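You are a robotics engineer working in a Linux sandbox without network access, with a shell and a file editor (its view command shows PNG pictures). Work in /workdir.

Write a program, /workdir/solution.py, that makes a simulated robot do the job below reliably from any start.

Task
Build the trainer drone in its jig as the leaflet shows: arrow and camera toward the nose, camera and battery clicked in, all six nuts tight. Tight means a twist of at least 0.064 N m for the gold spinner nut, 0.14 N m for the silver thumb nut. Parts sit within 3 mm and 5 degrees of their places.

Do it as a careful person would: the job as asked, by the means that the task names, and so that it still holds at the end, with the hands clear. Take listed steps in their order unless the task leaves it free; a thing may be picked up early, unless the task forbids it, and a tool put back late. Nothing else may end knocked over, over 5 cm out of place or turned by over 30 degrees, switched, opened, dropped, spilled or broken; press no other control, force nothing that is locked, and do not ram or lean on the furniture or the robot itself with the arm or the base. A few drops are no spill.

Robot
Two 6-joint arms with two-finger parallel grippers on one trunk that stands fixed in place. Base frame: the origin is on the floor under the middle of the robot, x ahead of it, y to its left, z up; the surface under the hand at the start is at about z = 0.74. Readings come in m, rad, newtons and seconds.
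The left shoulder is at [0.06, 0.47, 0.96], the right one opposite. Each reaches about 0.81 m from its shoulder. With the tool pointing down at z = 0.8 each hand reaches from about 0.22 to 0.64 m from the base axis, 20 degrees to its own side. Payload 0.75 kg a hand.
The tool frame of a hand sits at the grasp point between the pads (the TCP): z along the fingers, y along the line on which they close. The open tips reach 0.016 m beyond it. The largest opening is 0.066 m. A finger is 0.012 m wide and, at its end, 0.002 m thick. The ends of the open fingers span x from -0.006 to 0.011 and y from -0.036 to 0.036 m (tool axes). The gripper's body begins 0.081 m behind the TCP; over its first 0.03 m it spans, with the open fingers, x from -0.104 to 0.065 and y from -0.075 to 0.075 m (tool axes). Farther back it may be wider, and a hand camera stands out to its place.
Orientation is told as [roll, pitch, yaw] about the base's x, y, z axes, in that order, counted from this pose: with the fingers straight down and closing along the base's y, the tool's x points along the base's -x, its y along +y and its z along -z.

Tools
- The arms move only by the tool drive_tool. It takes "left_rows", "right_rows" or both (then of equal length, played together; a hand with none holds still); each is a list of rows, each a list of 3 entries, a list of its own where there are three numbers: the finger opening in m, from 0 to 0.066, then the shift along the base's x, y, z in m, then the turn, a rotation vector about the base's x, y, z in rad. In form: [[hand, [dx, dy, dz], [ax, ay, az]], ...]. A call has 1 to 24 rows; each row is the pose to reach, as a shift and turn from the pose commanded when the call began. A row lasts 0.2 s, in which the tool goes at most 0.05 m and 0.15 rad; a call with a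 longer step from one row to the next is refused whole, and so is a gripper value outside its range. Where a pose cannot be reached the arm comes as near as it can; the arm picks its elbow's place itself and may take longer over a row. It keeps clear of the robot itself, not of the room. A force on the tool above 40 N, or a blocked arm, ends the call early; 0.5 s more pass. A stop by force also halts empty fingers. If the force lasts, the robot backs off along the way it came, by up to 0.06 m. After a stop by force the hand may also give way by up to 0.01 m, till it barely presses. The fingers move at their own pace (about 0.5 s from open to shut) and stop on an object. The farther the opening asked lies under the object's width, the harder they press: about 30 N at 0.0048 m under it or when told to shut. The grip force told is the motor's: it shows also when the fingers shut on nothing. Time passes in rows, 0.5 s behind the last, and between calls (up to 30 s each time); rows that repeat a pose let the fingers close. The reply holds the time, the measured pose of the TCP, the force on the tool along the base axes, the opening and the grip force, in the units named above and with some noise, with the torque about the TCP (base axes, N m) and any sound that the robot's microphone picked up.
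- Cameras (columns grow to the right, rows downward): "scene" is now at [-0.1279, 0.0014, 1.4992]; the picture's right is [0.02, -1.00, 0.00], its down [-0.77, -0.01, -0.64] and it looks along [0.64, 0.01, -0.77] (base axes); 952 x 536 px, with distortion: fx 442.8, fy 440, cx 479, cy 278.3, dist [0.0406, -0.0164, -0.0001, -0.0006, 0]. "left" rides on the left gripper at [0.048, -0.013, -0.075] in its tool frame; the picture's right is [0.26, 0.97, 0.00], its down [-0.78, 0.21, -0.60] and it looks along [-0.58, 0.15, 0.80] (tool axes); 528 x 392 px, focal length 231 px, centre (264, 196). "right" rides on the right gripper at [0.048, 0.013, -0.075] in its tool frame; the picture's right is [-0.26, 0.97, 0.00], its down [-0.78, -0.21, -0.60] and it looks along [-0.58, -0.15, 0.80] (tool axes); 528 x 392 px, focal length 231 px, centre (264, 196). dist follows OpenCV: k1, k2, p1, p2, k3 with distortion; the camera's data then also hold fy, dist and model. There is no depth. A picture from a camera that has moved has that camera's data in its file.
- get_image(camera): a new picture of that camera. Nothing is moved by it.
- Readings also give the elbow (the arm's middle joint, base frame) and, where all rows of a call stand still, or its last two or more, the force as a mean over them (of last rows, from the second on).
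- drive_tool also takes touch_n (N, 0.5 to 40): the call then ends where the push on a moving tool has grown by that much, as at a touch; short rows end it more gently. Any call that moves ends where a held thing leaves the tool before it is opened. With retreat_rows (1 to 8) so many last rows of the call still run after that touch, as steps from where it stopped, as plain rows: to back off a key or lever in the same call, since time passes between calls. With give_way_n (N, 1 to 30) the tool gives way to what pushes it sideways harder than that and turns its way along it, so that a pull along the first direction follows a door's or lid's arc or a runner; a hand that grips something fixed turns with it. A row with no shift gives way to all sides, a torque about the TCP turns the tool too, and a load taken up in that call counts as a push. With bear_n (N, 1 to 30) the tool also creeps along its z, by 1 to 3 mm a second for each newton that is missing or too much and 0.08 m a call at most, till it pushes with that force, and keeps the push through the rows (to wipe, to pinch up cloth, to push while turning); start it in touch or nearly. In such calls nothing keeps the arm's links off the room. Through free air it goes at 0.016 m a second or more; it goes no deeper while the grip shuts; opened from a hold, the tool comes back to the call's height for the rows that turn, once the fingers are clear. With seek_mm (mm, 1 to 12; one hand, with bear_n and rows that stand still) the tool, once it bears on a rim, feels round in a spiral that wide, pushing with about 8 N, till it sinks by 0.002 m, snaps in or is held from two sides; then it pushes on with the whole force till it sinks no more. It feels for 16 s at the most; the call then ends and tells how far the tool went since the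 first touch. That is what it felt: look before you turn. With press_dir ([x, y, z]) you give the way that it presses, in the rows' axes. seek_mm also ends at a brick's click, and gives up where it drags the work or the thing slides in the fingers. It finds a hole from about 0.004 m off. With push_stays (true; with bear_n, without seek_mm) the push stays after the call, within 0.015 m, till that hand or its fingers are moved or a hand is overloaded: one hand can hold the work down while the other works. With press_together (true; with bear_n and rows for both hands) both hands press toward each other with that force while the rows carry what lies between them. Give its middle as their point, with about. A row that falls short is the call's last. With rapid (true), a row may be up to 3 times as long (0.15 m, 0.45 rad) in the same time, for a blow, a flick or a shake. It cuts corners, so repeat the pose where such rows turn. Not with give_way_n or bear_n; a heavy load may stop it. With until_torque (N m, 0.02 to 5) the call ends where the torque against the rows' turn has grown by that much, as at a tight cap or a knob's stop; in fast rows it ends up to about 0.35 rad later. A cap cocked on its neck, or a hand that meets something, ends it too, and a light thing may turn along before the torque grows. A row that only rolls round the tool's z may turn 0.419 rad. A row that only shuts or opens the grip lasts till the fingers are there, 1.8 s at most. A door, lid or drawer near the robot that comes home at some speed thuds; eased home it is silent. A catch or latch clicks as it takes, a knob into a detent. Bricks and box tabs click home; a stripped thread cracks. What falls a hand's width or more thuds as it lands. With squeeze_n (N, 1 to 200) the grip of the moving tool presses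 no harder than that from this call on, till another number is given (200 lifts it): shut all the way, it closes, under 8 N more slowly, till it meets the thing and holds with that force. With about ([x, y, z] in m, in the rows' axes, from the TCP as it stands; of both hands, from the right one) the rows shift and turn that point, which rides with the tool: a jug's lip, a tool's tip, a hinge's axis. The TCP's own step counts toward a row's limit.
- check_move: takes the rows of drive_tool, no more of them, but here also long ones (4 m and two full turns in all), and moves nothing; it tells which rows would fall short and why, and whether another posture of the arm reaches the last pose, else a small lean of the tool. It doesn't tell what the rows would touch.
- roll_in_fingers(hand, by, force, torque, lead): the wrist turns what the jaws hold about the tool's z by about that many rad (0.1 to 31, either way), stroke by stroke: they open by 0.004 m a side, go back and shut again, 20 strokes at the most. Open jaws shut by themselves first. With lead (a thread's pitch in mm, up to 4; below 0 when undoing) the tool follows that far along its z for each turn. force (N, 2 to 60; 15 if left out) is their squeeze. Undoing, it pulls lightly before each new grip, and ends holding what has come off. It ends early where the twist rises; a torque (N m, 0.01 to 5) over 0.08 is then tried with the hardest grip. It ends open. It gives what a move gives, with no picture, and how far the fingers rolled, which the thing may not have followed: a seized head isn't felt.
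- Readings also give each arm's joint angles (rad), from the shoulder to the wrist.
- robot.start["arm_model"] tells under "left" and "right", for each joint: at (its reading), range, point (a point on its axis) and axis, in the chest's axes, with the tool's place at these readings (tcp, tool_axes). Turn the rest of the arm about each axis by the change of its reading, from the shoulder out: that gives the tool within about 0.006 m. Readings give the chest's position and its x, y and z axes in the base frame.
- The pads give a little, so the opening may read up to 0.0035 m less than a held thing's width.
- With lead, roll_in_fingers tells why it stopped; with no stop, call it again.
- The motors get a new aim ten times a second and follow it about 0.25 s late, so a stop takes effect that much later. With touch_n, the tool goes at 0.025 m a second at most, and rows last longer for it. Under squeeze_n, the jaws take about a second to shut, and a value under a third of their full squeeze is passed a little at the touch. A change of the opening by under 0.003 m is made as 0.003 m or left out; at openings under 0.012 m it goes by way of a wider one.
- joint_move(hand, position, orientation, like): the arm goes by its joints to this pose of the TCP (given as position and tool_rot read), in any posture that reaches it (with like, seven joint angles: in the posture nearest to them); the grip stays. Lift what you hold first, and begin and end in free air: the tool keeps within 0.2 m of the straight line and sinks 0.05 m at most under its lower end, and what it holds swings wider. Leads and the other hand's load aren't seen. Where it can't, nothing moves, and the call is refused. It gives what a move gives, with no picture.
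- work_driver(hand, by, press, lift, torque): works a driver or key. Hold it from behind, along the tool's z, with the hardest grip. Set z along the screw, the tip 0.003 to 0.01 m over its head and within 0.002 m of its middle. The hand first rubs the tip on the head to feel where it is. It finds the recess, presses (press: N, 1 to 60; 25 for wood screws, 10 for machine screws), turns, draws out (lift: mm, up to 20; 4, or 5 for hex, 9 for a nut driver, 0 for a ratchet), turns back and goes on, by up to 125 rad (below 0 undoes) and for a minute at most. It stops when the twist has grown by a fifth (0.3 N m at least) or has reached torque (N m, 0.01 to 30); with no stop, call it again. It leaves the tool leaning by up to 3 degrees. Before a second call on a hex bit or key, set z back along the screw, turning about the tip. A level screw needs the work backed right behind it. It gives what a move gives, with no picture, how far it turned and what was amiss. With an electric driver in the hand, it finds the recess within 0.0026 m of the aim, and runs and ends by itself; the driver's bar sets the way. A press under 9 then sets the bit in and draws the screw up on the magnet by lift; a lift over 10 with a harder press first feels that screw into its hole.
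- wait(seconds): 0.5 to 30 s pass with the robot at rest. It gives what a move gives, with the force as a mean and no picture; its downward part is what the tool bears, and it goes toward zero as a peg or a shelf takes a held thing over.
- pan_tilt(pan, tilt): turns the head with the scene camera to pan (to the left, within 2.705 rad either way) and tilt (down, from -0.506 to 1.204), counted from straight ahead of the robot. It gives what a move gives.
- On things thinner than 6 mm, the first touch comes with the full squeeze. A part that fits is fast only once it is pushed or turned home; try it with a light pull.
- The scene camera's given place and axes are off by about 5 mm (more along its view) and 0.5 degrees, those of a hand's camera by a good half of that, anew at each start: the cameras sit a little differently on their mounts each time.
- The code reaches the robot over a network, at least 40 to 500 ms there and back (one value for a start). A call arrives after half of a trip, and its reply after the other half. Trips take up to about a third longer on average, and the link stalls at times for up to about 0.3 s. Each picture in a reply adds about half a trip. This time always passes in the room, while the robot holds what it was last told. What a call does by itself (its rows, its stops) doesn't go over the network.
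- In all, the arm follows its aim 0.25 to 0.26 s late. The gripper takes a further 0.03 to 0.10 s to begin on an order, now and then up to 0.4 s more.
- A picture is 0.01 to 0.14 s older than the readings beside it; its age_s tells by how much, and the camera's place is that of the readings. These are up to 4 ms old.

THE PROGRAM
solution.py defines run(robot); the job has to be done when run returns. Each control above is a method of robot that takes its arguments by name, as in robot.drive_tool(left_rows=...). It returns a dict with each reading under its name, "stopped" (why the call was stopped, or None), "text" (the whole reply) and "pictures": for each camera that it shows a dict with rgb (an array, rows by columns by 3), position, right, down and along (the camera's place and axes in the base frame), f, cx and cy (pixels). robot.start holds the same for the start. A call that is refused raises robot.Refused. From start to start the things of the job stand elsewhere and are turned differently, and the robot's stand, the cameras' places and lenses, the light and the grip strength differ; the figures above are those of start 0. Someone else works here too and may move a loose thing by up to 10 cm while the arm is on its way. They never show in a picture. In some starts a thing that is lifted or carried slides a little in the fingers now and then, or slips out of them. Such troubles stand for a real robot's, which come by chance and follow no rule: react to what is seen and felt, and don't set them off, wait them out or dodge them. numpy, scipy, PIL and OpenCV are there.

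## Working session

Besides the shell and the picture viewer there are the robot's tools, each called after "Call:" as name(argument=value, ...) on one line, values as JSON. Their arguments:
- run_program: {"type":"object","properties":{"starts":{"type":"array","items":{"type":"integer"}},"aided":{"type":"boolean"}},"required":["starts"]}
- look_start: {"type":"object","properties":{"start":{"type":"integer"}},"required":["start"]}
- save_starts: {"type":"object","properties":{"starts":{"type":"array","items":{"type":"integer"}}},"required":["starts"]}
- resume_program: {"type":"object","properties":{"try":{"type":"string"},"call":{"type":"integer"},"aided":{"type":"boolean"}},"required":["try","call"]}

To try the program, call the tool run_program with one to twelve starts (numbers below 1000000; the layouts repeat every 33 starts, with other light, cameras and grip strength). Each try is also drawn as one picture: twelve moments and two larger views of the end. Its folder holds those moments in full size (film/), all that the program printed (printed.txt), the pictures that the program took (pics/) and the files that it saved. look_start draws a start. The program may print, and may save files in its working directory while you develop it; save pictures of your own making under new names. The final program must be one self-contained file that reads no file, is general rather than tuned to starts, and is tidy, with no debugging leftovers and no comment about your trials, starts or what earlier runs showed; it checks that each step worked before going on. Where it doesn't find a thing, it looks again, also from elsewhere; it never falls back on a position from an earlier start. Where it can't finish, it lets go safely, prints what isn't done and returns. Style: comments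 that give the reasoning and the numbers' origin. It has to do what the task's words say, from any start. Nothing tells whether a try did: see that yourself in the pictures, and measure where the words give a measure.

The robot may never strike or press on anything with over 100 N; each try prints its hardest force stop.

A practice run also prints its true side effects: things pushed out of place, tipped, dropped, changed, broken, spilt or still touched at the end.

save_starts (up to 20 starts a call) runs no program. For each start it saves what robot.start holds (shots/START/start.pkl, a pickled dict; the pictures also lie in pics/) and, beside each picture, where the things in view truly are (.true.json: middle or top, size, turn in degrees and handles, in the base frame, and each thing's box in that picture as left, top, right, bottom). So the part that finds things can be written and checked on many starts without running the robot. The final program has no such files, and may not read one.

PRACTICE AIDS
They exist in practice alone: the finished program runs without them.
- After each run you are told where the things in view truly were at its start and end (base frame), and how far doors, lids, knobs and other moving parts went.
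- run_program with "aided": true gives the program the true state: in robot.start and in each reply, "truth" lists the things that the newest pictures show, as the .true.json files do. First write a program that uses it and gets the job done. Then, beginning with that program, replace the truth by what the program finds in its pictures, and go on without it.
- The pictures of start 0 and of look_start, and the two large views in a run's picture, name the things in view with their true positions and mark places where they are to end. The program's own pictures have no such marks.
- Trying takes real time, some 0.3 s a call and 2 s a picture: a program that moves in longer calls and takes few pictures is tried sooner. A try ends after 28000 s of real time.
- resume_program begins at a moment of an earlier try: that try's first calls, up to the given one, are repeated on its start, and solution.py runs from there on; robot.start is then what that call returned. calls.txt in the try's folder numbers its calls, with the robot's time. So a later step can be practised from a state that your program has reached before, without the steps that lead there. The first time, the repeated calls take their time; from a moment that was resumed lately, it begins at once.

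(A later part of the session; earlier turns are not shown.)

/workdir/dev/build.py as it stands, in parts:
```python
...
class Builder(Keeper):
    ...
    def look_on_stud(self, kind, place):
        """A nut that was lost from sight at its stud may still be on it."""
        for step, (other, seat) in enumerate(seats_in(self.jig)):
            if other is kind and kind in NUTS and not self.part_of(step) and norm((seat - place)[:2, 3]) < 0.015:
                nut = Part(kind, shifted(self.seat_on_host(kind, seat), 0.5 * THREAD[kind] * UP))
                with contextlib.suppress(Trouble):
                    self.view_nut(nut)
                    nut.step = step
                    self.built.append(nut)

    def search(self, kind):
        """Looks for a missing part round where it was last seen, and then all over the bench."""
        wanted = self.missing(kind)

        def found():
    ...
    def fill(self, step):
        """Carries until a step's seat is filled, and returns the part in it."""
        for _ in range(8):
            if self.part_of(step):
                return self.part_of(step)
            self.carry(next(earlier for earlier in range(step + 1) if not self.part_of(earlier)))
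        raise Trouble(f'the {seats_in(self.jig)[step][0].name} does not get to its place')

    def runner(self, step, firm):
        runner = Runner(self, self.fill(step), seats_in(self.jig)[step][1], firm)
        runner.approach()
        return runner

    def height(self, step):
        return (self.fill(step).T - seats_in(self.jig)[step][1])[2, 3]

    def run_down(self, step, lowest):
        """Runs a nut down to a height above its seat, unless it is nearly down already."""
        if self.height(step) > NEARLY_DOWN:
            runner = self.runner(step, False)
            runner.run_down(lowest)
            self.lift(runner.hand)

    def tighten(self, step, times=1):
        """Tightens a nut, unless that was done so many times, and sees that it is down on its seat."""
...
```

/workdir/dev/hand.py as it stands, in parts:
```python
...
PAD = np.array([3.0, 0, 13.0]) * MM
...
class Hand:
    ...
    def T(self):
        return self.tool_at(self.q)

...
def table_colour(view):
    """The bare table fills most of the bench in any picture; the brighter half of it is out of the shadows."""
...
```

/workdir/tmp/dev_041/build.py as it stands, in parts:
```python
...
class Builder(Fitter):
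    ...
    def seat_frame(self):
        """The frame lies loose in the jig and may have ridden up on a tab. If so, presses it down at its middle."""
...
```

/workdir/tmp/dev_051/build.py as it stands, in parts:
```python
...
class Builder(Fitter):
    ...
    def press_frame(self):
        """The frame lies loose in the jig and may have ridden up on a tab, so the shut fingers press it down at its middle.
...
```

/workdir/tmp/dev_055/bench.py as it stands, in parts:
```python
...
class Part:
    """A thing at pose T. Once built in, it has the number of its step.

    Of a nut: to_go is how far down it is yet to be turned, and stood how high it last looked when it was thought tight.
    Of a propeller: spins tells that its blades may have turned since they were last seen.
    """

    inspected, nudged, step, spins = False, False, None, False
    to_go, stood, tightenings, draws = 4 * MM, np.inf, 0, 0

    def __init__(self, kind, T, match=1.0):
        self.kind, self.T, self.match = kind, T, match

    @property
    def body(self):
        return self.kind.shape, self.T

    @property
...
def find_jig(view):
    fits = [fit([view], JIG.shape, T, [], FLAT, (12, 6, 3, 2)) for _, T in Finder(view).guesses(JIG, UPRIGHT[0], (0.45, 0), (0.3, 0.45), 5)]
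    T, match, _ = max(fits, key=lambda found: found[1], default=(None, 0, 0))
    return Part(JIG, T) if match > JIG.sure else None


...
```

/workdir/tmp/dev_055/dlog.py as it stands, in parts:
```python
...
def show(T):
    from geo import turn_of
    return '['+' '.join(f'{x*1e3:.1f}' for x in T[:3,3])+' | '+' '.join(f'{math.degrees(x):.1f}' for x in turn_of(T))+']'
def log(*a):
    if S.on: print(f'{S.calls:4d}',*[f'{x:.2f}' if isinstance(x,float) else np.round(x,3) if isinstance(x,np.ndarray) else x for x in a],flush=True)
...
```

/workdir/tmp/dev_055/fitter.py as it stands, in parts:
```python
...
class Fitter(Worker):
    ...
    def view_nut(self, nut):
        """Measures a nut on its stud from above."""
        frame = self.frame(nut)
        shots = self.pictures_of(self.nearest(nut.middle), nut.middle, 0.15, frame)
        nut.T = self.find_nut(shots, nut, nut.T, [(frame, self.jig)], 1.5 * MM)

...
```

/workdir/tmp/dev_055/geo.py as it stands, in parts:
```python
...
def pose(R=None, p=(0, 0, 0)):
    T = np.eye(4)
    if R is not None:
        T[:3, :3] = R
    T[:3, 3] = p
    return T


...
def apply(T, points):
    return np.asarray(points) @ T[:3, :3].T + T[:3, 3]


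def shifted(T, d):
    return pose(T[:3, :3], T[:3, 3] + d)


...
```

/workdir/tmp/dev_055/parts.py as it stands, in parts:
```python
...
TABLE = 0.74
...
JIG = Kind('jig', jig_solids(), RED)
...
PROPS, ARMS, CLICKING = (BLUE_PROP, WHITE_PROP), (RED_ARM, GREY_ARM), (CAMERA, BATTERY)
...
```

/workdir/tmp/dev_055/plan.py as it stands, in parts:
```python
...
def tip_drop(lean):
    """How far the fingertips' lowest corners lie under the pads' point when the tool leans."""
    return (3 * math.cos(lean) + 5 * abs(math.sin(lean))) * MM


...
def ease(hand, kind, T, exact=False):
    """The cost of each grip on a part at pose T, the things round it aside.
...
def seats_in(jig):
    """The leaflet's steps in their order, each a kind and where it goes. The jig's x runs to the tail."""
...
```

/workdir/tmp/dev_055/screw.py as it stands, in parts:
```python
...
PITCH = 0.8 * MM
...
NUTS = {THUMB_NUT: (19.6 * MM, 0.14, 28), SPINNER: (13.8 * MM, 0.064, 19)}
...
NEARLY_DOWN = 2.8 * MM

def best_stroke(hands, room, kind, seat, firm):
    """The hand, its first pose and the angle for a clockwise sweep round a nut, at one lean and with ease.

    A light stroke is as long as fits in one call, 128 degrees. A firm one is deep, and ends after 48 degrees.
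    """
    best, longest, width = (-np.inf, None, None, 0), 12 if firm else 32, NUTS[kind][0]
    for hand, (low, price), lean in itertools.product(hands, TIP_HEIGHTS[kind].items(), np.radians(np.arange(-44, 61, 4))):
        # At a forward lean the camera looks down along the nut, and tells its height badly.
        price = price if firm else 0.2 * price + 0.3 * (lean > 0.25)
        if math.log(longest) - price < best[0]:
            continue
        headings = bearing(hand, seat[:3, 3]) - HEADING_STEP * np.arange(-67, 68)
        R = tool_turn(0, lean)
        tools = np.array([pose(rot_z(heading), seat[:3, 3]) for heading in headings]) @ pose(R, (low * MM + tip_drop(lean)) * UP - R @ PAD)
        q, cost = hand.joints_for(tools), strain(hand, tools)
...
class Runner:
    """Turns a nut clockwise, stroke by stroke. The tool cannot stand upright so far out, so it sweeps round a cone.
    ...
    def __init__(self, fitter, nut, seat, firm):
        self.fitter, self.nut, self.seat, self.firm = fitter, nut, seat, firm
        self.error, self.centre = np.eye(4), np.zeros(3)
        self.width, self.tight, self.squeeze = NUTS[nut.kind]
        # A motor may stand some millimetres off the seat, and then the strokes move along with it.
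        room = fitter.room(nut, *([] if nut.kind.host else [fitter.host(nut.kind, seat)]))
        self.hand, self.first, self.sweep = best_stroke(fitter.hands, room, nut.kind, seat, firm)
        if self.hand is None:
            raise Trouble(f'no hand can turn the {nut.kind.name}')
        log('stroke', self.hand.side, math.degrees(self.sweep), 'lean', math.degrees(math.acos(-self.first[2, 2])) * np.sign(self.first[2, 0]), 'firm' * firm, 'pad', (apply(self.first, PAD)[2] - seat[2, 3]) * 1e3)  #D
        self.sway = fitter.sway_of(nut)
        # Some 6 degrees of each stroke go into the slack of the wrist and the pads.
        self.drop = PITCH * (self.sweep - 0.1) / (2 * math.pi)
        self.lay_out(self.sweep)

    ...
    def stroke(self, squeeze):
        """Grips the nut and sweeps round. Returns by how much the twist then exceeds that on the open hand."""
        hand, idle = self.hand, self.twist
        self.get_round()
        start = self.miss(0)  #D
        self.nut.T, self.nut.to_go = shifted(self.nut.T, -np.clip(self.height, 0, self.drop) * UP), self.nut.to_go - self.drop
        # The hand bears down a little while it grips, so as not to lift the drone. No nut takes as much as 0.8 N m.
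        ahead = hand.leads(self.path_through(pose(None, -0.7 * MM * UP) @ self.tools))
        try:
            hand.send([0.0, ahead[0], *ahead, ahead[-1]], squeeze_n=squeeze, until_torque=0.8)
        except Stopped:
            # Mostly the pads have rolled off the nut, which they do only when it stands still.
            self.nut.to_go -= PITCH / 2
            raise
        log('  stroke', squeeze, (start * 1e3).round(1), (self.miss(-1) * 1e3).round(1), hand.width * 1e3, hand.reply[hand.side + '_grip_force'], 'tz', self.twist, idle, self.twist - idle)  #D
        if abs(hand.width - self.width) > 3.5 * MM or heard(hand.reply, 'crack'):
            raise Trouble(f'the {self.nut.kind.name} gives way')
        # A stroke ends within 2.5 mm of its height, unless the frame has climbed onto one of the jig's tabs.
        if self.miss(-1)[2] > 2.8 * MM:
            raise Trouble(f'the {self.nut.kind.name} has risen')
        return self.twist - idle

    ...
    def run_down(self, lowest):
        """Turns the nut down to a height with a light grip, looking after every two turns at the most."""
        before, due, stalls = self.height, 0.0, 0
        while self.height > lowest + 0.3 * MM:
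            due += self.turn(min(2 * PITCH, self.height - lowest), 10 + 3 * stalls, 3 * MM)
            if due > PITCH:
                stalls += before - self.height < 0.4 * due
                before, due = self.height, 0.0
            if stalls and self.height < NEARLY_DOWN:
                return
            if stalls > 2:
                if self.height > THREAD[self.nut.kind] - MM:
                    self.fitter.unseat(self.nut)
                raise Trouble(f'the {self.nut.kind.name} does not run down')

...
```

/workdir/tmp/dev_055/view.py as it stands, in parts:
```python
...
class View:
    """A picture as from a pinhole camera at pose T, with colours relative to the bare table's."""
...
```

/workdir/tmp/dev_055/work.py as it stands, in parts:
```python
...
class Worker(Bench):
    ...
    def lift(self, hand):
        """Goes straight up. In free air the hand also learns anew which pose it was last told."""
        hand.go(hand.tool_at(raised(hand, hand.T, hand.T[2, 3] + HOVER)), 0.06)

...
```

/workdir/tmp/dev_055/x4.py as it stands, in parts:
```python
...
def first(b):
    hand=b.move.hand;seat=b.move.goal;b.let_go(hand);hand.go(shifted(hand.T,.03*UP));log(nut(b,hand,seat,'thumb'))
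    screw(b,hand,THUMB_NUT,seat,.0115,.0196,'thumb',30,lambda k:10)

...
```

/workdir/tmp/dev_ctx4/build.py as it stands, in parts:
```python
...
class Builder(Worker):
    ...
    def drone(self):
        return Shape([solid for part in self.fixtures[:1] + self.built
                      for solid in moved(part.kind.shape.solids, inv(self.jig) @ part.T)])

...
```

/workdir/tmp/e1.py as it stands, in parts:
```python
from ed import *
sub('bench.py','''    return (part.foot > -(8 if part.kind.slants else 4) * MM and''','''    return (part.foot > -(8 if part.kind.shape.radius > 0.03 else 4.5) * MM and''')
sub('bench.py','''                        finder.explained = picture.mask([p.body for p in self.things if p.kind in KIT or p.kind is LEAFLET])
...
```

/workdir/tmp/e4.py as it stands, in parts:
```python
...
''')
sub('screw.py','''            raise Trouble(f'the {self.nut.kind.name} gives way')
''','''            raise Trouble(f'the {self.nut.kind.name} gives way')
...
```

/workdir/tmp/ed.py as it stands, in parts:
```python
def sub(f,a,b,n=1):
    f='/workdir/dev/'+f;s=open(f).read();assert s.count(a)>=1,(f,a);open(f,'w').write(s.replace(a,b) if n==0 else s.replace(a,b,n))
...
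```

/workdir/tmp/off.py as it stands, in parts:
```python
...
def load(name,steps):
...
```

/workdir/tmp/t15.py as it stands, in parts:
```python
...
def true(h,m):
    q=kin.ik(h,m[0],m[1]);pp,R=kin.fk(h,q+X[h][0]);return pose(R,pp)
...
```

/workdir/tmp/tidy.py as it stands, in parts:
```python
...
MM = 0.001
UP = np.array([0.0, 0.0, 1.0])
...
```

```bash
cd /workdir; cp tmp/dev_055/build.py dev/build.py; diff -rq dev tmp/dev_055 | grep -v pycache; python tmp/cv.py 055_start171 2150 2800 2 7 130,30,400,250; awk '$2>=2150 && $2<=2800' runs/055_start171/calls.txt | awk '{printf "%d%s ", $2, ($4=="get_image"?"p":"")}'; grep -n "Part 12" runs/055_start171/printed.txt
```

```text
Files dev/frame.py and tmp/dev_055/frame.py differ
575 575
42
2153 2157 2161 2164 2168 2171 2175 2177 2177p 2180 2180p 2184 2187 2191 2194 2197 2201 2204 2208 2211 2214 2218 2221 2223 2226 2227p 2230 2230p 2234 2234p 2236 2236p 2240 2240p 2244 2247 2251 2255 2259 2262 2266 2267 2269 2272 2276 2276p 2280 2280p 2285 2285p 2288 2288p 2291 2291p 2296 2300 2303 2307 2310 2311 2313 2316 2319 2319p 2323 2323p 2328 2331 2334 2337 2339 2343 2343p 2345 2345p 2349 2349p 2352 2354 2355 2358 2361 2361p 2365 2365p 2370 2372 2375 2378 2381 2385 2385p 2387 2387p 2391 2391p 2393 2394 2396 2397 2400 2402 2403 2406 2409 2410p 2413 2413p 2419 2419p 2421 2421p 2425 2425p 2428 2430 2431 2434 2438 2438p 2442 2442p 2447 2447p 2449 2450p 2453 2453p 2456 2458 2460 2462 2466 2466p 2470 2470p 2475 2475p 2478 2478p 2481 2481p 2484 2486 2488 2490 2494 2494p 2498 2498p 2503 2503p 2506 2506p 2509 2510p 2513 2515 2517 2519 2524 2524p 2528 2528p 2533 2535 2538 2541 2543 2547 2547p 2550 2550p 2553 2553p 2557 2561 2564 2566 2568 2570 2575 2575p 2579 2579p 2584 2584p 2587 2587p 2590 2590p 2593 2596 2596p 2600 2600p 2603 2604p 2606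 2606p 2610 2610p 2614 2617 2621 2624 2627 2630 2634 2637 2641 2644 2647 2650 2653 2656 2656p 2660 2660p 2662 2664 2668 2668p 2672 2672p 2678 2681 2681p 2684 2684p 2686 2689 2689p 2695 2695p 2696 2696p 2699 2701 2703 2705 2718 2721 2724 2727 2729 2732 2733 2736 2738 2739 2745 2747 2752 2753 2753p 2757 2757p 2763 2763p 2766 2767p 2774 2775 2775p 2778 2778p 2779 2781 2783 2785 2785p 2792 2798 2798p 2799 2799p 23: 2660 s  Part 12: battery
```

View /workdir/tmp/m.png

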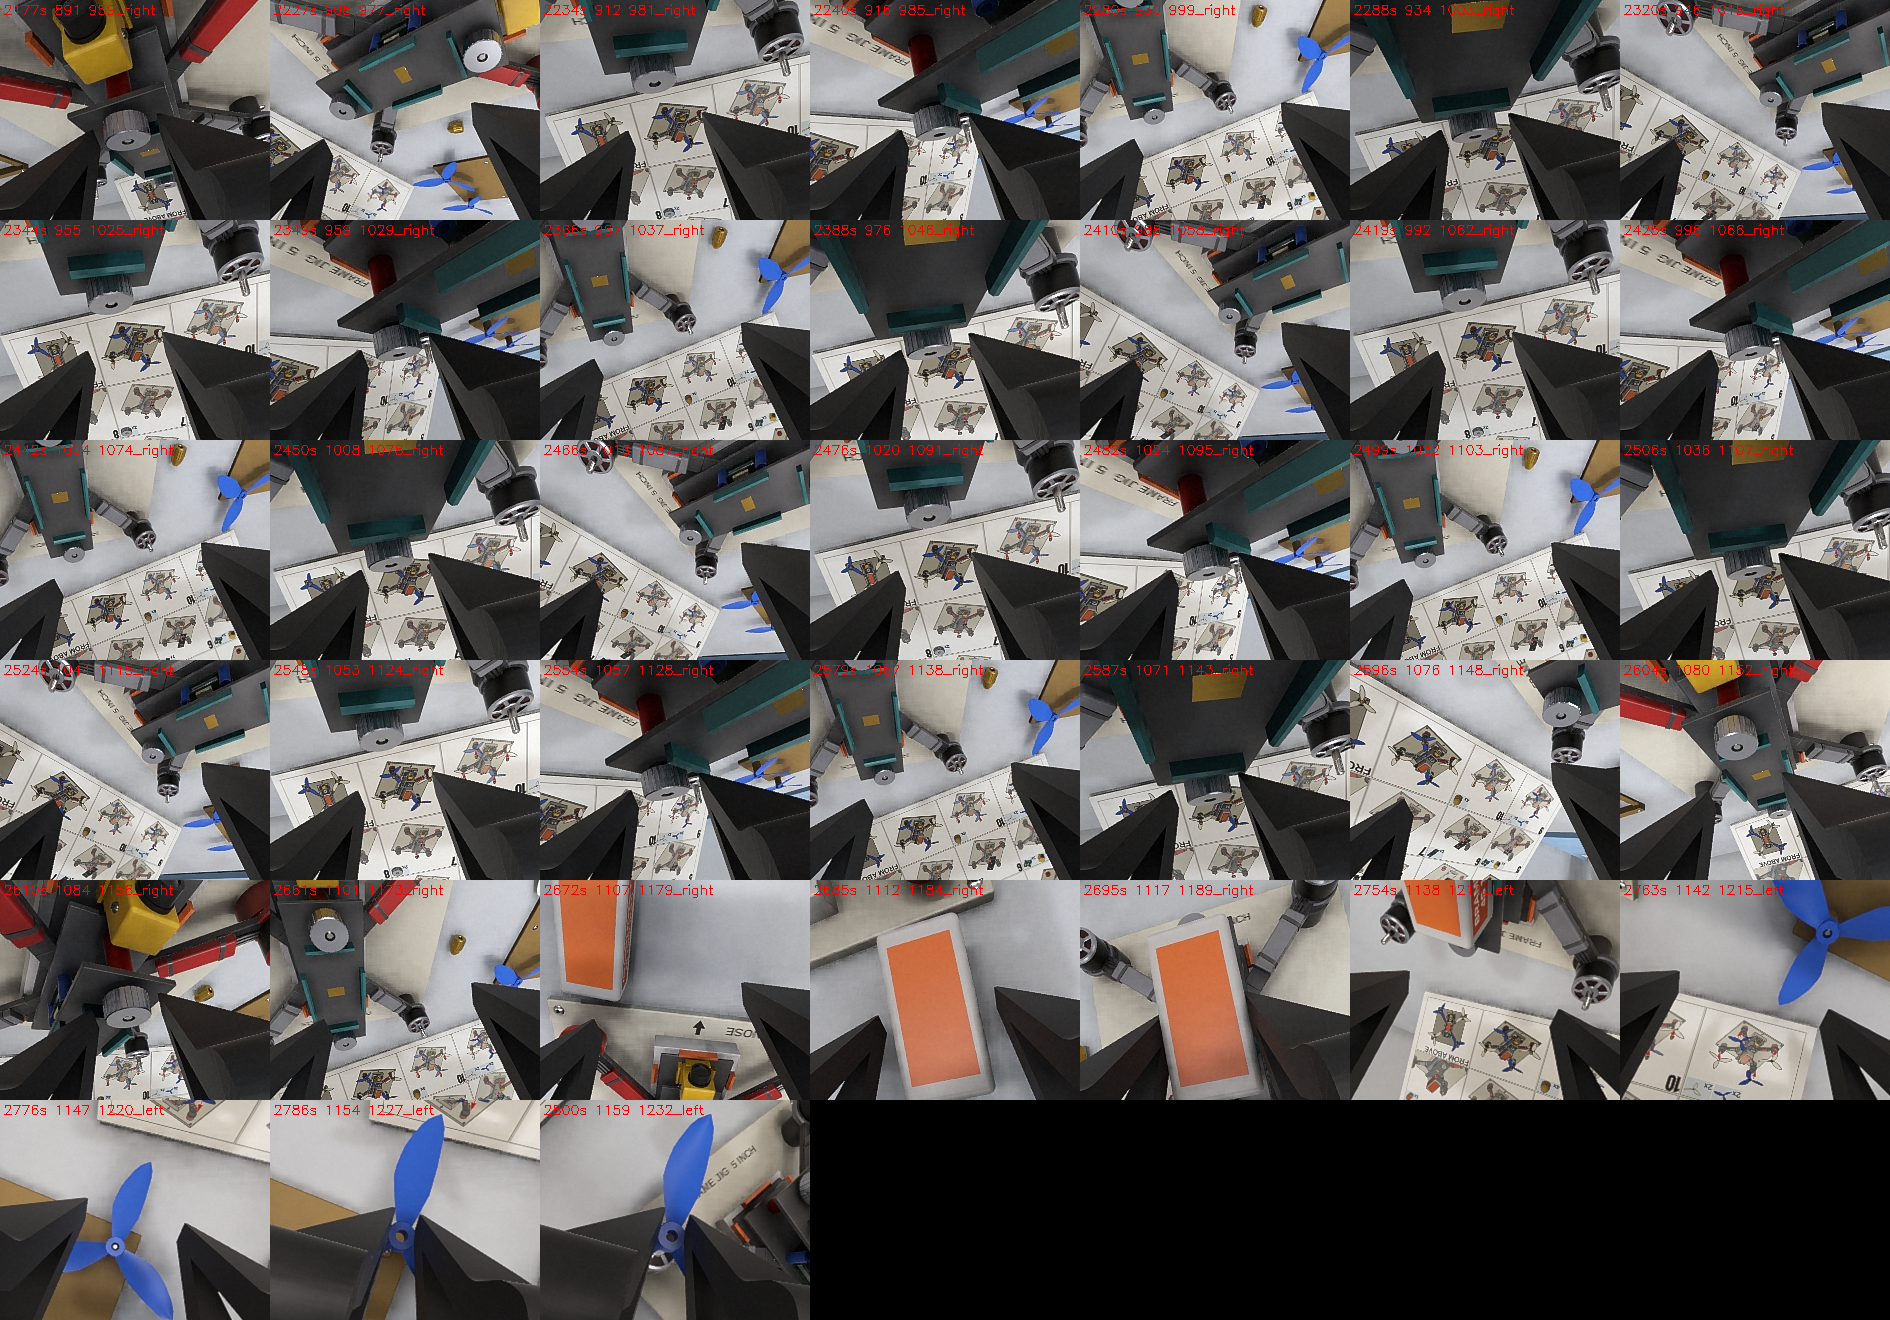

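```bash
cd /workdir; python - <<'E'
import glob,re,numpy as np
for f in sorted(glob.glob('runs/05[14]*/out.txt')):
    step=-1;out=[];cur=None
    for l in open(f):
        m=re.search(r'MARK step.*step (\d+)$',l)
        if m: step=int(m[1])
        if step!=10: continue
        m=re.match(r' *\d+ stroke (\w+) (\S+) lean (\S+) (firm)? ?pad (\S+)',l)
        if m:
            key=(m[1][0],m[2][:2],m[3][:-3],m[5]) if m[4] else None
            if key and (not out or out[-1][0]!=key): out.append([key,''])
            cur=key
        if cur:
            if 'held thing left' in l and 'TROUBLE' in l: out[-1][1]+=' ROLL'
            m=re.search(r'FEEL \[(.*)\]',l)
            if m: out[-1][1]+=f' F{sorted(map(float,m[1].split()))[-2]:.2f}'
    print(f[5:-8],' | '.join(' '.join(k)+':'+s for k,s in out)[:230])
E
```

```text
051_start145 r 48 -32 11.69: F0.30 | r 40 -36 11.87: F0.12 F0.26 | r 48 -32 11.69: F0.16
051_start146 r 48 32 10.19: F0.22 | r 32 44 12.13: F0.45 | r 48 32 10.19: F0.42
051_start147 
051_start148 r 44 -28 10.00: F0.15 | r 44 28 11.50: F0.31 | r 44 -28 10.00: F0.27
051_start149 l 44 -32 8.69: F0.20 | l 36 -44 12.13: ROLL F0.17 | l 44 -32 8.69: F0.28
051_start150 l 48 -36 8.87: F0.21 | l 32 -40 12.01: F0.15 | l 48 -36 8.87: F0.16
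051_start151 r 48 -24 11.27: F0.21 | r 48 -32 11.69: F0.09 F0.12 F0.29 | r 48 -24 11.27: F0.19
051_start152 
051_start153 r 48 -36 10.37: F0.37 | r 40 40 12.01: ROLL F0.21 | r 48 -36 10.37: F0.44
051_start154 l 48 -28 10.00: F0.14 F0.17 | l 28 32 11.69: F0.14 F0.11 F0.04 F0.08 | l 48 -28 10.00: F0.20
051_start155 l 48 -8 8.67: F0.23 | l 32 20 9.53: F0.06 F0.26 | l 48 -8 8.67: F0.22
051_start156 
054_start157 r 48 -32 10.19: F0.30 | r 24 -40 12.01: F0.24 | r 48 -32 10.19: F0.26
054_start158 r 48 -36 10.37: F0.30 | r 40 40 12.01: ROLL F0.13 F0.34 | r 48 -36 10.37: F0.18
054_start159 r 44 -20 8.03: F0.20 | r 36 28 11.50: F0.10 F0.10 F0.23 | r 44 -20 8.03: F0.23
054_start160 r 44 36 10.37: F0.29 | r 20 -48 12.22: F0.07 F0.15 | r 44 36 10.37: F0.28
054_start161 r 48 -24 11.27: F0.11 F0.18 | r 40 36 11.87: ROLL ROLL ROLL ROLL ROLL ROLL ROLL ROLL | r 48 -24 11.27: F0.18
054_start162 
054_start163 r 48 -20 11.03: F0.21 | r 32 -12 8.97: F0.14 | r 48 -20 11.03: F0.04 F0.21
054_start164 r 44 24 11.27: F0.28 | r 48 -32 11.69: ROLL ROLL ROLL F0.28 | r 44 24 11.27: F0.27
054_start165 r 48 -16 10.76: F0.24 | r 40 36 11.87: F0.32 | r 48 -16 10.76: F0.25
054_start166 l 48 -48 9.22: F0.56 | l 40 8 8.67: F0.21 | l 48 -48 9.22: F0.58
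054_start167 r 48 -28 10.00: F0.36 | r 40 -28 11.50: F0.27 | r 48 -28 10.00: F0.28
054_start168 r 44 -40 10.51: F0.38 | r 24 -40 12.01: F0.16 | r 44 -40 10.51: F0.31
```

```bash
cd /workdir/tmp; python - <<'E'
from ed import *
sub('screw.py','''def best_stroke(hands, room, kind, seat, firm):
    """The hand, its first pose and the angle for a clockwise sweep round a nut, at one lean and with ease.

    A light stroke is as long as fits in one call, 128 degrees. A firm one is deep, and ends after 48 degrees.
    """
    best, longest, width = (-np.inf, None, None, 0), 12 if firm else 32, NUTS[kind][0]
''','''def best_stroke(hands, room, nut, seat, firm):
    """The hand, its first pose and the angle for a clockwise sweep round a nut, at one lean and with ease.

    A light stroke is as long as fits in one call, 128 degrees. A firm one is deep, and ends after 48 degrees,
    or after 28 once the pads have rolled off that nut.
    """
    kind, longest = nut.kind, (7 if nut.rolled_off else 12) if firm else 32
    best, width = (-np.inf, None, None, 0), NUTS[kind][0]
''')
sub('screw.py','best_stroke(fitter.hands, room, nut.kind, seat, firm)','best_stroke(fitter.hands, room, nut, seat, firm)')
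sub('screw.py','''            self.nut.to_go -= PITCH / 2
            raise
''','''            self.nut.to_go, self.nut.rolled_off = self.nut.to_go - PITCH / 2, self.firm
            raise
''')
sub('screw.py','''            if stalls > 2:
                if self.height''','''            if stalls > 2 and self.nut.was_down:
                # It only looks high. It is on its thread, and to lift it off would be to lift the drone.
                self.nut.to_go = 0.0
                return
            if stalls > 2:
                if self.height''')
sub('bench.py','''    to_go, stood, tightenings, draws = 4 * MM, np.inf, 0, 0
''','''    to_go, stood, tightenings, draws, was_down, rolled_off = 4 * MM, np.inf, 0, 0, False, False
''')
sub('build.py','''            runner.run_down(lowest)
            self.lift(runner.hand)
''','''            runner.run_down(lowest)
            runner.nut.was_down = True
            self.lift(runner.hand)
''')
sub('build.py','''            self.view_nut(nut)
            log('TIGHT',''','''            self.view_nut(nut)
            if self.height(step) > NEARLY_DOWN:
                # The strokes may have worked the frame up onto a tab, and the nut with it.
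                nut.T = shifted(nut.T, -self.height(step) * UP)
                self.seat_frame()
                self.press_frame()
                self.view_nut(nut)
            log('TIGHT',''')
E
cat > o5.py <<'E'
from off import *
b=load('055_start175',11)
for x,y in ((.45,0),(.5,0),(.5,.1),(.5,-.15),(.55,0),(.55,.05),(.55,-.1),(.55,.15)):
    b.jig=pose(None,(x,y,TABLE));b.fixtures=[Part(JIG,b.jig)];o=[]
    for step,n in ((9,11),(10,11),(16,20),(17,20)):
        fill(b,n);nut=b.built[step];seat=seats_in(b.jig)[step][1]
        for p in b.built: p.spins=p.kind in PROPS
        for r in (False,True):
            nut.rolled_off=r;R=Runner(b,nut,seat,True);lean=math.acos(-R.first[2,2])
            o.append(f'{R.hand.side[0]}{math.degrees(R.sweep):3.0f} l{math.degrees(lean):2.0f} tip{(apply(R.first,PAD)[2]-seat[2,3]-tip_drop(lean))*1e3:.1f}'+(' |' if r else ' >'))
    print(x,y,*o)
E
python o5.py
```

```text
0.45 0 r 40 l40 tip6.5 > r 28 l36 tip6.5 | r 48 l36 tip5.0 > r 28 l 8 tip3.5 | l 48 l16 tip3.5 > l 28 l16 tip3.5 | r 48 l16 tip3.5 > r 28 l16 tip3.5 |
0.5 0 r 32 l44 tip6.5 > r 28 l40 tip6.5 | r 48 l36 tip5.0 > r 28 l36 tip3.5 | l 48 l28 tip3.5 > l 28 l28 tip3.5 | r 48 l28 tip3.5 > r 28 l28 tip3.5 |
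0.5 0.1 l 40 l36 tip6.5 > l 24 l24 tip5.0 | l 48 l36 tip5.0 > l 28 l 8 tip3.5 | l 48 l12 tip3.5 > l 28 l12 tip3.5 | r 48 l44 tip3.5 > r 28 l44 tip3.5 |
0.5 -0.15 r 32 l16 tip5.0 > r 28 l 8 tip5.0 | r 48 l20 tip6.5 > r 28 l 8 tip3.5 | r 48 l32 tip3.5 > r 28 l32 tip3.5 | r 48 l 4 tip3.5 > r 28 l 4 tip3.5 |
0.55 0 r 48 l44 tip9.3 > r 28 l44 tip9.3 | r 44 l36 tip6.5 > r 28 l40 tip3.5 | l 48 l40 tip3.5 > l 28 l40 tip3.5 | r 48 l40 tip3.5 > r 28 l40 tip3.5 |
0.55 0.05 l 16 l44 tip6.5 > l 16 l44 tip6.5 | l 44 l56 tip3.5 > l 28 l20 tip3.5 | l 48 l36 tip3.5 > l 28 l32 tip3.5 | r 48 l48 tip3.5 > r 28 l44 tip3.5 |Traceback (most recent call last):
  File "/workdir/tmp/o5.py", line 9, in <module>
    nut.rolled_off=r;R=Runner(b,nut,seat,True);lean=math.acos(-R.first[2,2])
                       ~~~~~~^^^^^^^^^^^^^^^^^
  File "/workdir/dev/screw.py", line 65, in __init__
    raise Trouble(f'no hand can turn the {nut.kind.name}')
hand.Trouble: no hand can turn the spinner nut
```

```bash
cd /workdir/tmp; python - <<'E'
import json,glob
P=[]
for s in range(33):
    t=json.load(open(f'../shots/{s}/pics/000_scene.true.json'));t=t if isinstance(t,list) else t.get('things',t)
    j=[x for x in t if 'jig' in x['name']][0];P.append((round(j['centre'][0],3),round(j['centre'][1],3),s))
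print(sorted(P))
import pickle;pickle.dump(P,open('jigs.pkl','wb'))
E
cat > o6.py <<'E'
from off import *
for s in range(169,181):
    try: b=load(f'055_start{s}',11);print(s,s%33,show(b.jig))
    except Exception as e: print(s,repr(e)[:80])
E
echo
```

```text
Traceback (most recent call last):
  File "<stdin>", line 5, in <module>
IndexError: list index out of range
```

```bash
cd /workdir/tmp; python - <<'E'
import json,glob
t=json.load(open('../shots/0/pics/000_scene.true.json'));print(str(t)[:600])
E
grep -h -m1 "AUDIT" ../runs/05[14]*/out.txt | sed 's/.*(\[/[/' | cut -c1-20 | tr '\n' ' '; grep -l "no hand can turn" ../runs/*/out.txt ../runs/055*/printed.txt; ls t1[0-3]*.py | xargs grep -l "best_stroke"
```

```text
{'time_s': 0.0, 'things': [{'name': 'bottom plate', 'centre': [0.665, -0.165, 0.767], 'size': [0.056, 0.152, 0.054], 'yaw': -176.0, 'tilt': 0, 'foot_top_z': [0.74, 0.794], 'box': [519, 207, 585, 233]}, {'name': 'red motor arm', 'centre': [0.364, -0.246, 0.76], 'size': [0.129, 0.031, 0.041], 'yaw': -1.0, 'tilt': 0, 'foot_top_z': [0.74, 0.781], 'box': [594, 296, 614, 358]}, {'name': 'red motor arm', 'centre': [0.363, -0.144, 0.76], 'size': [0.129, 0.031, 0.041], 'yaw': 82.0, 'tilt': 0, 'foot_top_z': [0.74, 0.781], 'box': [521, 313, 586, 336]}, {'name': 'grey motor arm', 'centre': [0.422, -0.346,
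[0.493, 0.0], 0.764, [0.443, 0.0], 0.764, [0.493, -0.1], 0.764 [0.543, 0.0], 0.764, [0.493, -0.05], 0.76 [0.493, 0.05], 0.764 [0.493, -0.15], 0.76 [0.493, -0.1], 0.764 [0.493, -0.049], 0.7 [0.442, 0.101], 0.76 [0.493, -0.1], 0.764 [0.493, 0.0], 0.764, ../runs/049_start139/out.txt
t103.py
```

```bash
cd /workdir/tmp; cat > o6.py <<'E'
from off import *
P=[]
for s in range(33):
    p=pickle.load(open(f'../shots/{s}/start.pkl','rb'))['pictures']['scene'];v=View(p,table_colour(View(p,1.0)));j=find_jig(v)
    P.append((round(float(j.T[0,3]),3),round(float(j.T[1,3]),3),s) if j else (0,0,s))
print(sorted(P));pickle.dump(P,open('jigs.pkl','wb'))
E
python o6.py; grep -B8 -m1 "no hand can turn" ../runs/049_start139/out.txt | cut -c1-140; cat t103.py
```

```text
[(0.449, -0.041, 16), (0.451, 0.011, 21), (0.455, 0.002, 26), (0.456, 0.001, 9), (0.458, -0.005, 5), (0.458, 0.108, 1), (0.492, -0.002, 25), (0.494, 0.0, 10), (0.495, -0.101, 32), (0.497, 0.049, 17), (0.501, -0.007, 24), (0.501, 0.038, 30), (0.502, -0.147, 31), (0.502, -0.057, 29), (0.503, 0.041, 15), (0.505, -0.101, 20), (0.505, 0.051, 22), (0.506, -0.093, 12), (0.506, -0.069, 13), (0.506, 0.155, 23), (0.507, -0.044, 4), (0.507, 0.01, 3), (0.508, 0.043, 18), (0.509, -0.105, 19), (0.509, -0.045, 0), (0.514, 0.002, 8), (0.515, -0.104, 2), (0.516, -0.141, 7), (0.516, -0.105, 27), (0.545, -0.048, 14), (0.549, -0.053, 11), (0.55, -0.005, 6), (0.553, -0.007, 28)]
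1208 peck [-0.75 -0.25] [-1.5 -0.3  7.5] [-0.2 -0.5 -0.7] -1.70
1209 in hand [-0.2 0.1 -0.2 | -0.0 0.0 -0.1] 0.47 12.40
1209    slid [-0.5 0.0 0.4 | -0.0 -0.0 -0.1] 0.46
1209 frame [0.9 1.5 -0.2 | -0.3 -0.0 -0.2] 0.66 674.35
1209 hub [1.0 0.1 0.1 | -0.0 -0.0 0.2] 0.81 279.64
1209 seen 5 [-0.2 -0.5 -0.9]
1209 MARK engaged clock 3032 cpu 165 wall 1771 step 16
1209 down [-0.5 0.3 -0.9 | -0.2 0.2 -0.1]
1211 TROUBLE no hand can turn the spinner nut 
from ld import *
from t90h import state
# spinner and thumb strokes over all runs' jigs and calibrations
for pat in sys.argv[1:]:
  for run in sorted(glob.glob('/workdir/runs/'+pat+'*')):
    run=run.split('/')[-1]
    if not marks(run): continue
    b=state(run,20);txt=f'{int(run[-3:])%33:2d} {b.jig[0,3]:.3f} {b.jig[1,3]:6.3f} {math.degrees(yaw_of(b.jig)):4.0f}'
    for step in (16,17,18,19):
        nut=b.built[step];room=b.room(nut)
        for firm in (True,):
            h,first,sw=best_stroke(b.hands,room,nut.kind,nut.T,firm)
            if h is None: txt+=' | NONE';continue
            lean=math.acos(-first[2,2])*np.sign(first[2,0]);low=apply(first,PAD)[2]-nut.T[2,3]-tip_drop(lean)
            tools=np.array([turned(first,rot_z(-a),nut.T[:3,3]) for a in np.linspace(0,sw,9)])
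            txt+=f' | {h.side[0]} {math.degrees(sw):3.0f} L{math.degrees(lean):3.0f} t{low*1e3:.1f} s{strain(h,tools).max():.1f}'
    print(txt,flush=True)
```

Call:
save_starts(starts=[169,170,171,172,173,174,176,177,178,179,180])

```text
shots/169: start.pkl, pics/000_scene.true.json, pics/000_right.true.json, pics/000_left.true.json
shots/170: start.pkl, pics/000_scene.true.json, pics/000_right.true.json, pics/000_left.true.json
shots/171: start.pkl, pics/000_scene.true.json, pics/000_right.true.json, pics/000_left.true.json
shots/172: start.pkl, pics/000_scene.true.json, pics/000_right.true.json, pics/000_left.true.json
shots/173: start.pkl, pics/000_scene.true.json, pics/000_right.true.json, pics/000_left.true.json
shots/174: start.pkl, pics/000_scene.true.json, pics/000_right.true.json, pics/000_left.true.json
shots/176: start.pkl, pics/000_scene.true.json, pics/000_right.true.json, pics/000_left.true.json
shots/177: start.pkl, pics/000_scene.true.json, pics/000_right.true.json, pics/000_left.true.json
shots/178: start.pkl, pics/000_scene.true.json, pics/000_right.true.json, pics/000_left.true.json
shots/179: start.pkl, pics/000_scene.true.json, pics/000_right.true.json, pics/000_left.true.json
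shots/180: start.pkl, pics/000_scene.true.json, pics/000_right.true.json, pics/000_left.true.json
```

```bash
cd /workdir/tmp; sed -i 's/or after 28 once/or after 24 once/; s/(7 if nut.rolled_off/(6 if nut.rolled_off/' ../dev/screw.py; cat > o5.py <<'E'
from off import *
for s in sys.argv[1:]:
    b=load(f'055_start{s}',11);o=[]
    for step,n in ((9,11),(10,11),(16,20),(17,20),(18,20),(19,20)):
        fill(b,n);nut=b.built[step];seat=seats_in(b.jig)[step][1]
        for p in b.built: p.spins=p.kind in PROPS
        for r in (False,True):
            nut.rolled_off=r;R=Runner(b,nut,seat,True);lean=math.acos(-R.first[2,2])
            o.append(f'{R.hand.side[0]}{math.degrees(R.sweep):2.0f}/{math.degrees(lean):2.0f}/{(apply(R.first,PAD)[2]-seat[2,3]-tip_drop(lean))*1e3:.1f}'+(' |' if r else '>'))
    print(s,b.jig[:2,3].round(2),*o,flush=True)
E
(python o5.py 171 176 169 170 172 173 & python o5.py 179 174 175 177 178 180; wait)
```

```text
171 [ 0.55 -0.  ] r48/48/9.3> r16/44/6.5 | r48/36/6.5> r24/36/3.5 | l48/40/3.5> l24/40/3.5 | r48/40/3.5> r24/40/3.5 | l48/ 0/3.5> l24/ 0/3.5 | r48/ 0/3.5> r24/ 0/3.5 |
179 [ 0.56 -0.05] r28/44/6.5> r24/40/6.5 | r44/32/5.0> r24/24/3.5 | l48/48/3.5> l24/44/3.5 | r48/36/3.5> r24/36/3.5 | l48/12/3.5> l24/12/3.5 | r48/ 0/3.5> r24/ 0/3.5 |
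176 [ 0.55 -0.05] r36/44/6.5> r24/40/6.5 | r44/32/5.0> r24/20/3.5 | l48/48/3.5> l24/48/3.5 | r48/36/3.5> r24/32/3.5 | l48/12/3.5> l24/12/3.5 | r48/ 0/3.5> r24/ 0/3.5 |
174 [0.45 0.  ] r36/40/6.5> r24/48/5.0 | r44/36/3.5> r24/ 8/3.5 | l48/16/3.5> l24/16/3.5 | r48/16/3.5> r24/16/3.5 | l48/ 0/3.5> l24/ 0/3.5 | r48/ 0/3.5> r24/ 0/3.5 |
175 [0.5  0.01] r36/44/6.5> r24/40/6.5 | r48/36/5.0> r24/36/3.5 | l48/28/3.5> l24/28/3.5 | r48/28/3.5> r24/28/3.5 | l48/ 0/3.5> l24/ 0/3.5 | r48/ 0/3.5> r24/ 0/3.5 |
169 [ 0.5  -0.05] r40/36/6.5> r24/32/6.5 | r48/20/6.5> r24/ 8/3.5 | l48/40/3.5> l24/36/3.5 | r48/20/3.5> r24/20/3.5 | l48/ 0/3.5> l24/ 0/3.5 | r48/ 0/3.5> r24/ 0/3.5 |
177 [ 0.5 -0.1] r44/28/6.5> r24/16/5.0 | r48/16/6.5> r24/ 0/3.5 | l48/48/3.5> l24/44/3.5 | r48/12/3.5> r24/12/3.5 | r48/ 8/3.5> r24/ 8/3.5 | r48/ 0/3.5> r24/ 0/3.5 |
170 [0.45 0.  ] r44/40/6.5> r24/48/5.0 | r48/52/3.5> r24/ 8/3.5 | l48/16/3.5> l24/16/3.5 | r48/16/3.5> r24/16/3.5 | l48/ 0/3.5> l24/ 0/3.5 | r48/ 0/3.5> r24/ 0/3.5 |
178 [ 0.51 -0.05] r40/40/6.5> r24/36/6.5 | r48/28/5.0> r24/ 8/3.5 | l48/40/3.5> l24/36/3.5 | r48/24/3.5> r24/20/3.5 | l48/ 0/3.5> l24/ 0/3.5 | r48/ 0/3.5> r24/ 0/3.5 |
172 [ 0.5  -0.15] r32/16/5.0> r24/ 8/5.0 | r48/20/6.5> r24/ 0/3.5 | r48/32/3.5> r24/32/3.5 | r48/ 8/3.5> r24/ 8/3.5 | r48/ 0/3.5> r24/ 0/3.5 | r48/ 0/3.5> r24/ 0/3.5 |
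180 [0.5  0.05] l32/44/6.5> l24/40/6.5 | l48/52/3.5> l24/ 4/3.5 | l48/20/3.5> l24/20/3.5 | r48/40/3.5> r24/36/3.5 | l48/ 0/3.5> l24/ 0/3.5 | r48/ 4/3.5> r24/ 4/3.5 |
173 [0.51 0.  ] r32/44/6.5> r24/44/6.5 | r48/36/5.0> r24/36/3.5 | l48/32/3.5> l24/28/3.5 | r48/32/3.5> r24/32/3.5 | l48/ 0/3.5> l24/ 0/3.5 | r48/ 0/3.5> r24/ 0/3.5 |
```

```bash
cd /workdir; python - <<'E'
import glob,re,numpy as np,collections
D=collections.defaultdict(list)
for f in sorted(glob.glob('runs/049*/out.txt')+glob.glob('runs/05[14]*/out.txt')):
    step=-1;cur=None
    for l in open(f):
        m=re.search(r'MARK step.*step (\d+)$',l)
        if m: step=int(m[1])
        m=re.match(r' *\d+ stroke (\w+) (\S+) lean (\S+) (firm)? ?pad (\S+)',l)
        if m: cur=float(m[2])
        m=re.search(r'FEEL \[(.*)\]',l)
        if m:
            v=list(map(float,m[1].split()))
            if len(v)==6:
                for s,t in zip((1,.8,.6)*2,v): D['thumb' if step<12 else 'gold',int(cur*s/5)*5].append(t)
for k in sorted(D): print(k,len(D[k]),np.percentile(D[k],[10,25,50,75,90]).round(2))
E
```

```text
('gold', 20) 2 [0.06 0.12 0.21 0.31 0.36]
('gold', 25) 326 [-0.1  -0.04  0.01  0.08  0.13]
('gold', 30) 2 [-0.12 -0.1  -0.06 -0.02 -0.  ]
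('gold', 35) 326 [-0.07 -0.04  0.02  0.08  0.13]
('gold', 40) 4 [-0.05 -0.01  0.04  0.07  0.07]
('gold', 45) 324 [-0.11 -0.04  0.01  0.08  0.15]
('thumb', 10) 16 [-0.12 -0.05  0.04  0.1   0.18]
('thumb', 15) 48 [-0.11 -0.04  0.03  0.15  0.26]
('thumb', 20) 60 [-0.14 -0.05  0.04  0.16  0.24]
('thumb', 25) 200 [-0.07 -0.    0.12  0.21  0.32]
('thumb', 30) 40 [-0.04  0.05  0.12  0.22  0.32]
('thumb', 35) 168 [-0.06  0.    0.12  0.25  0.36]
('thumb', 40) 58 [-0.03  0.05  0.14  0.28  0.32]
('thumb', 45) 112 [-0.06  0.02  0.14  0.22  0.3 ]
```

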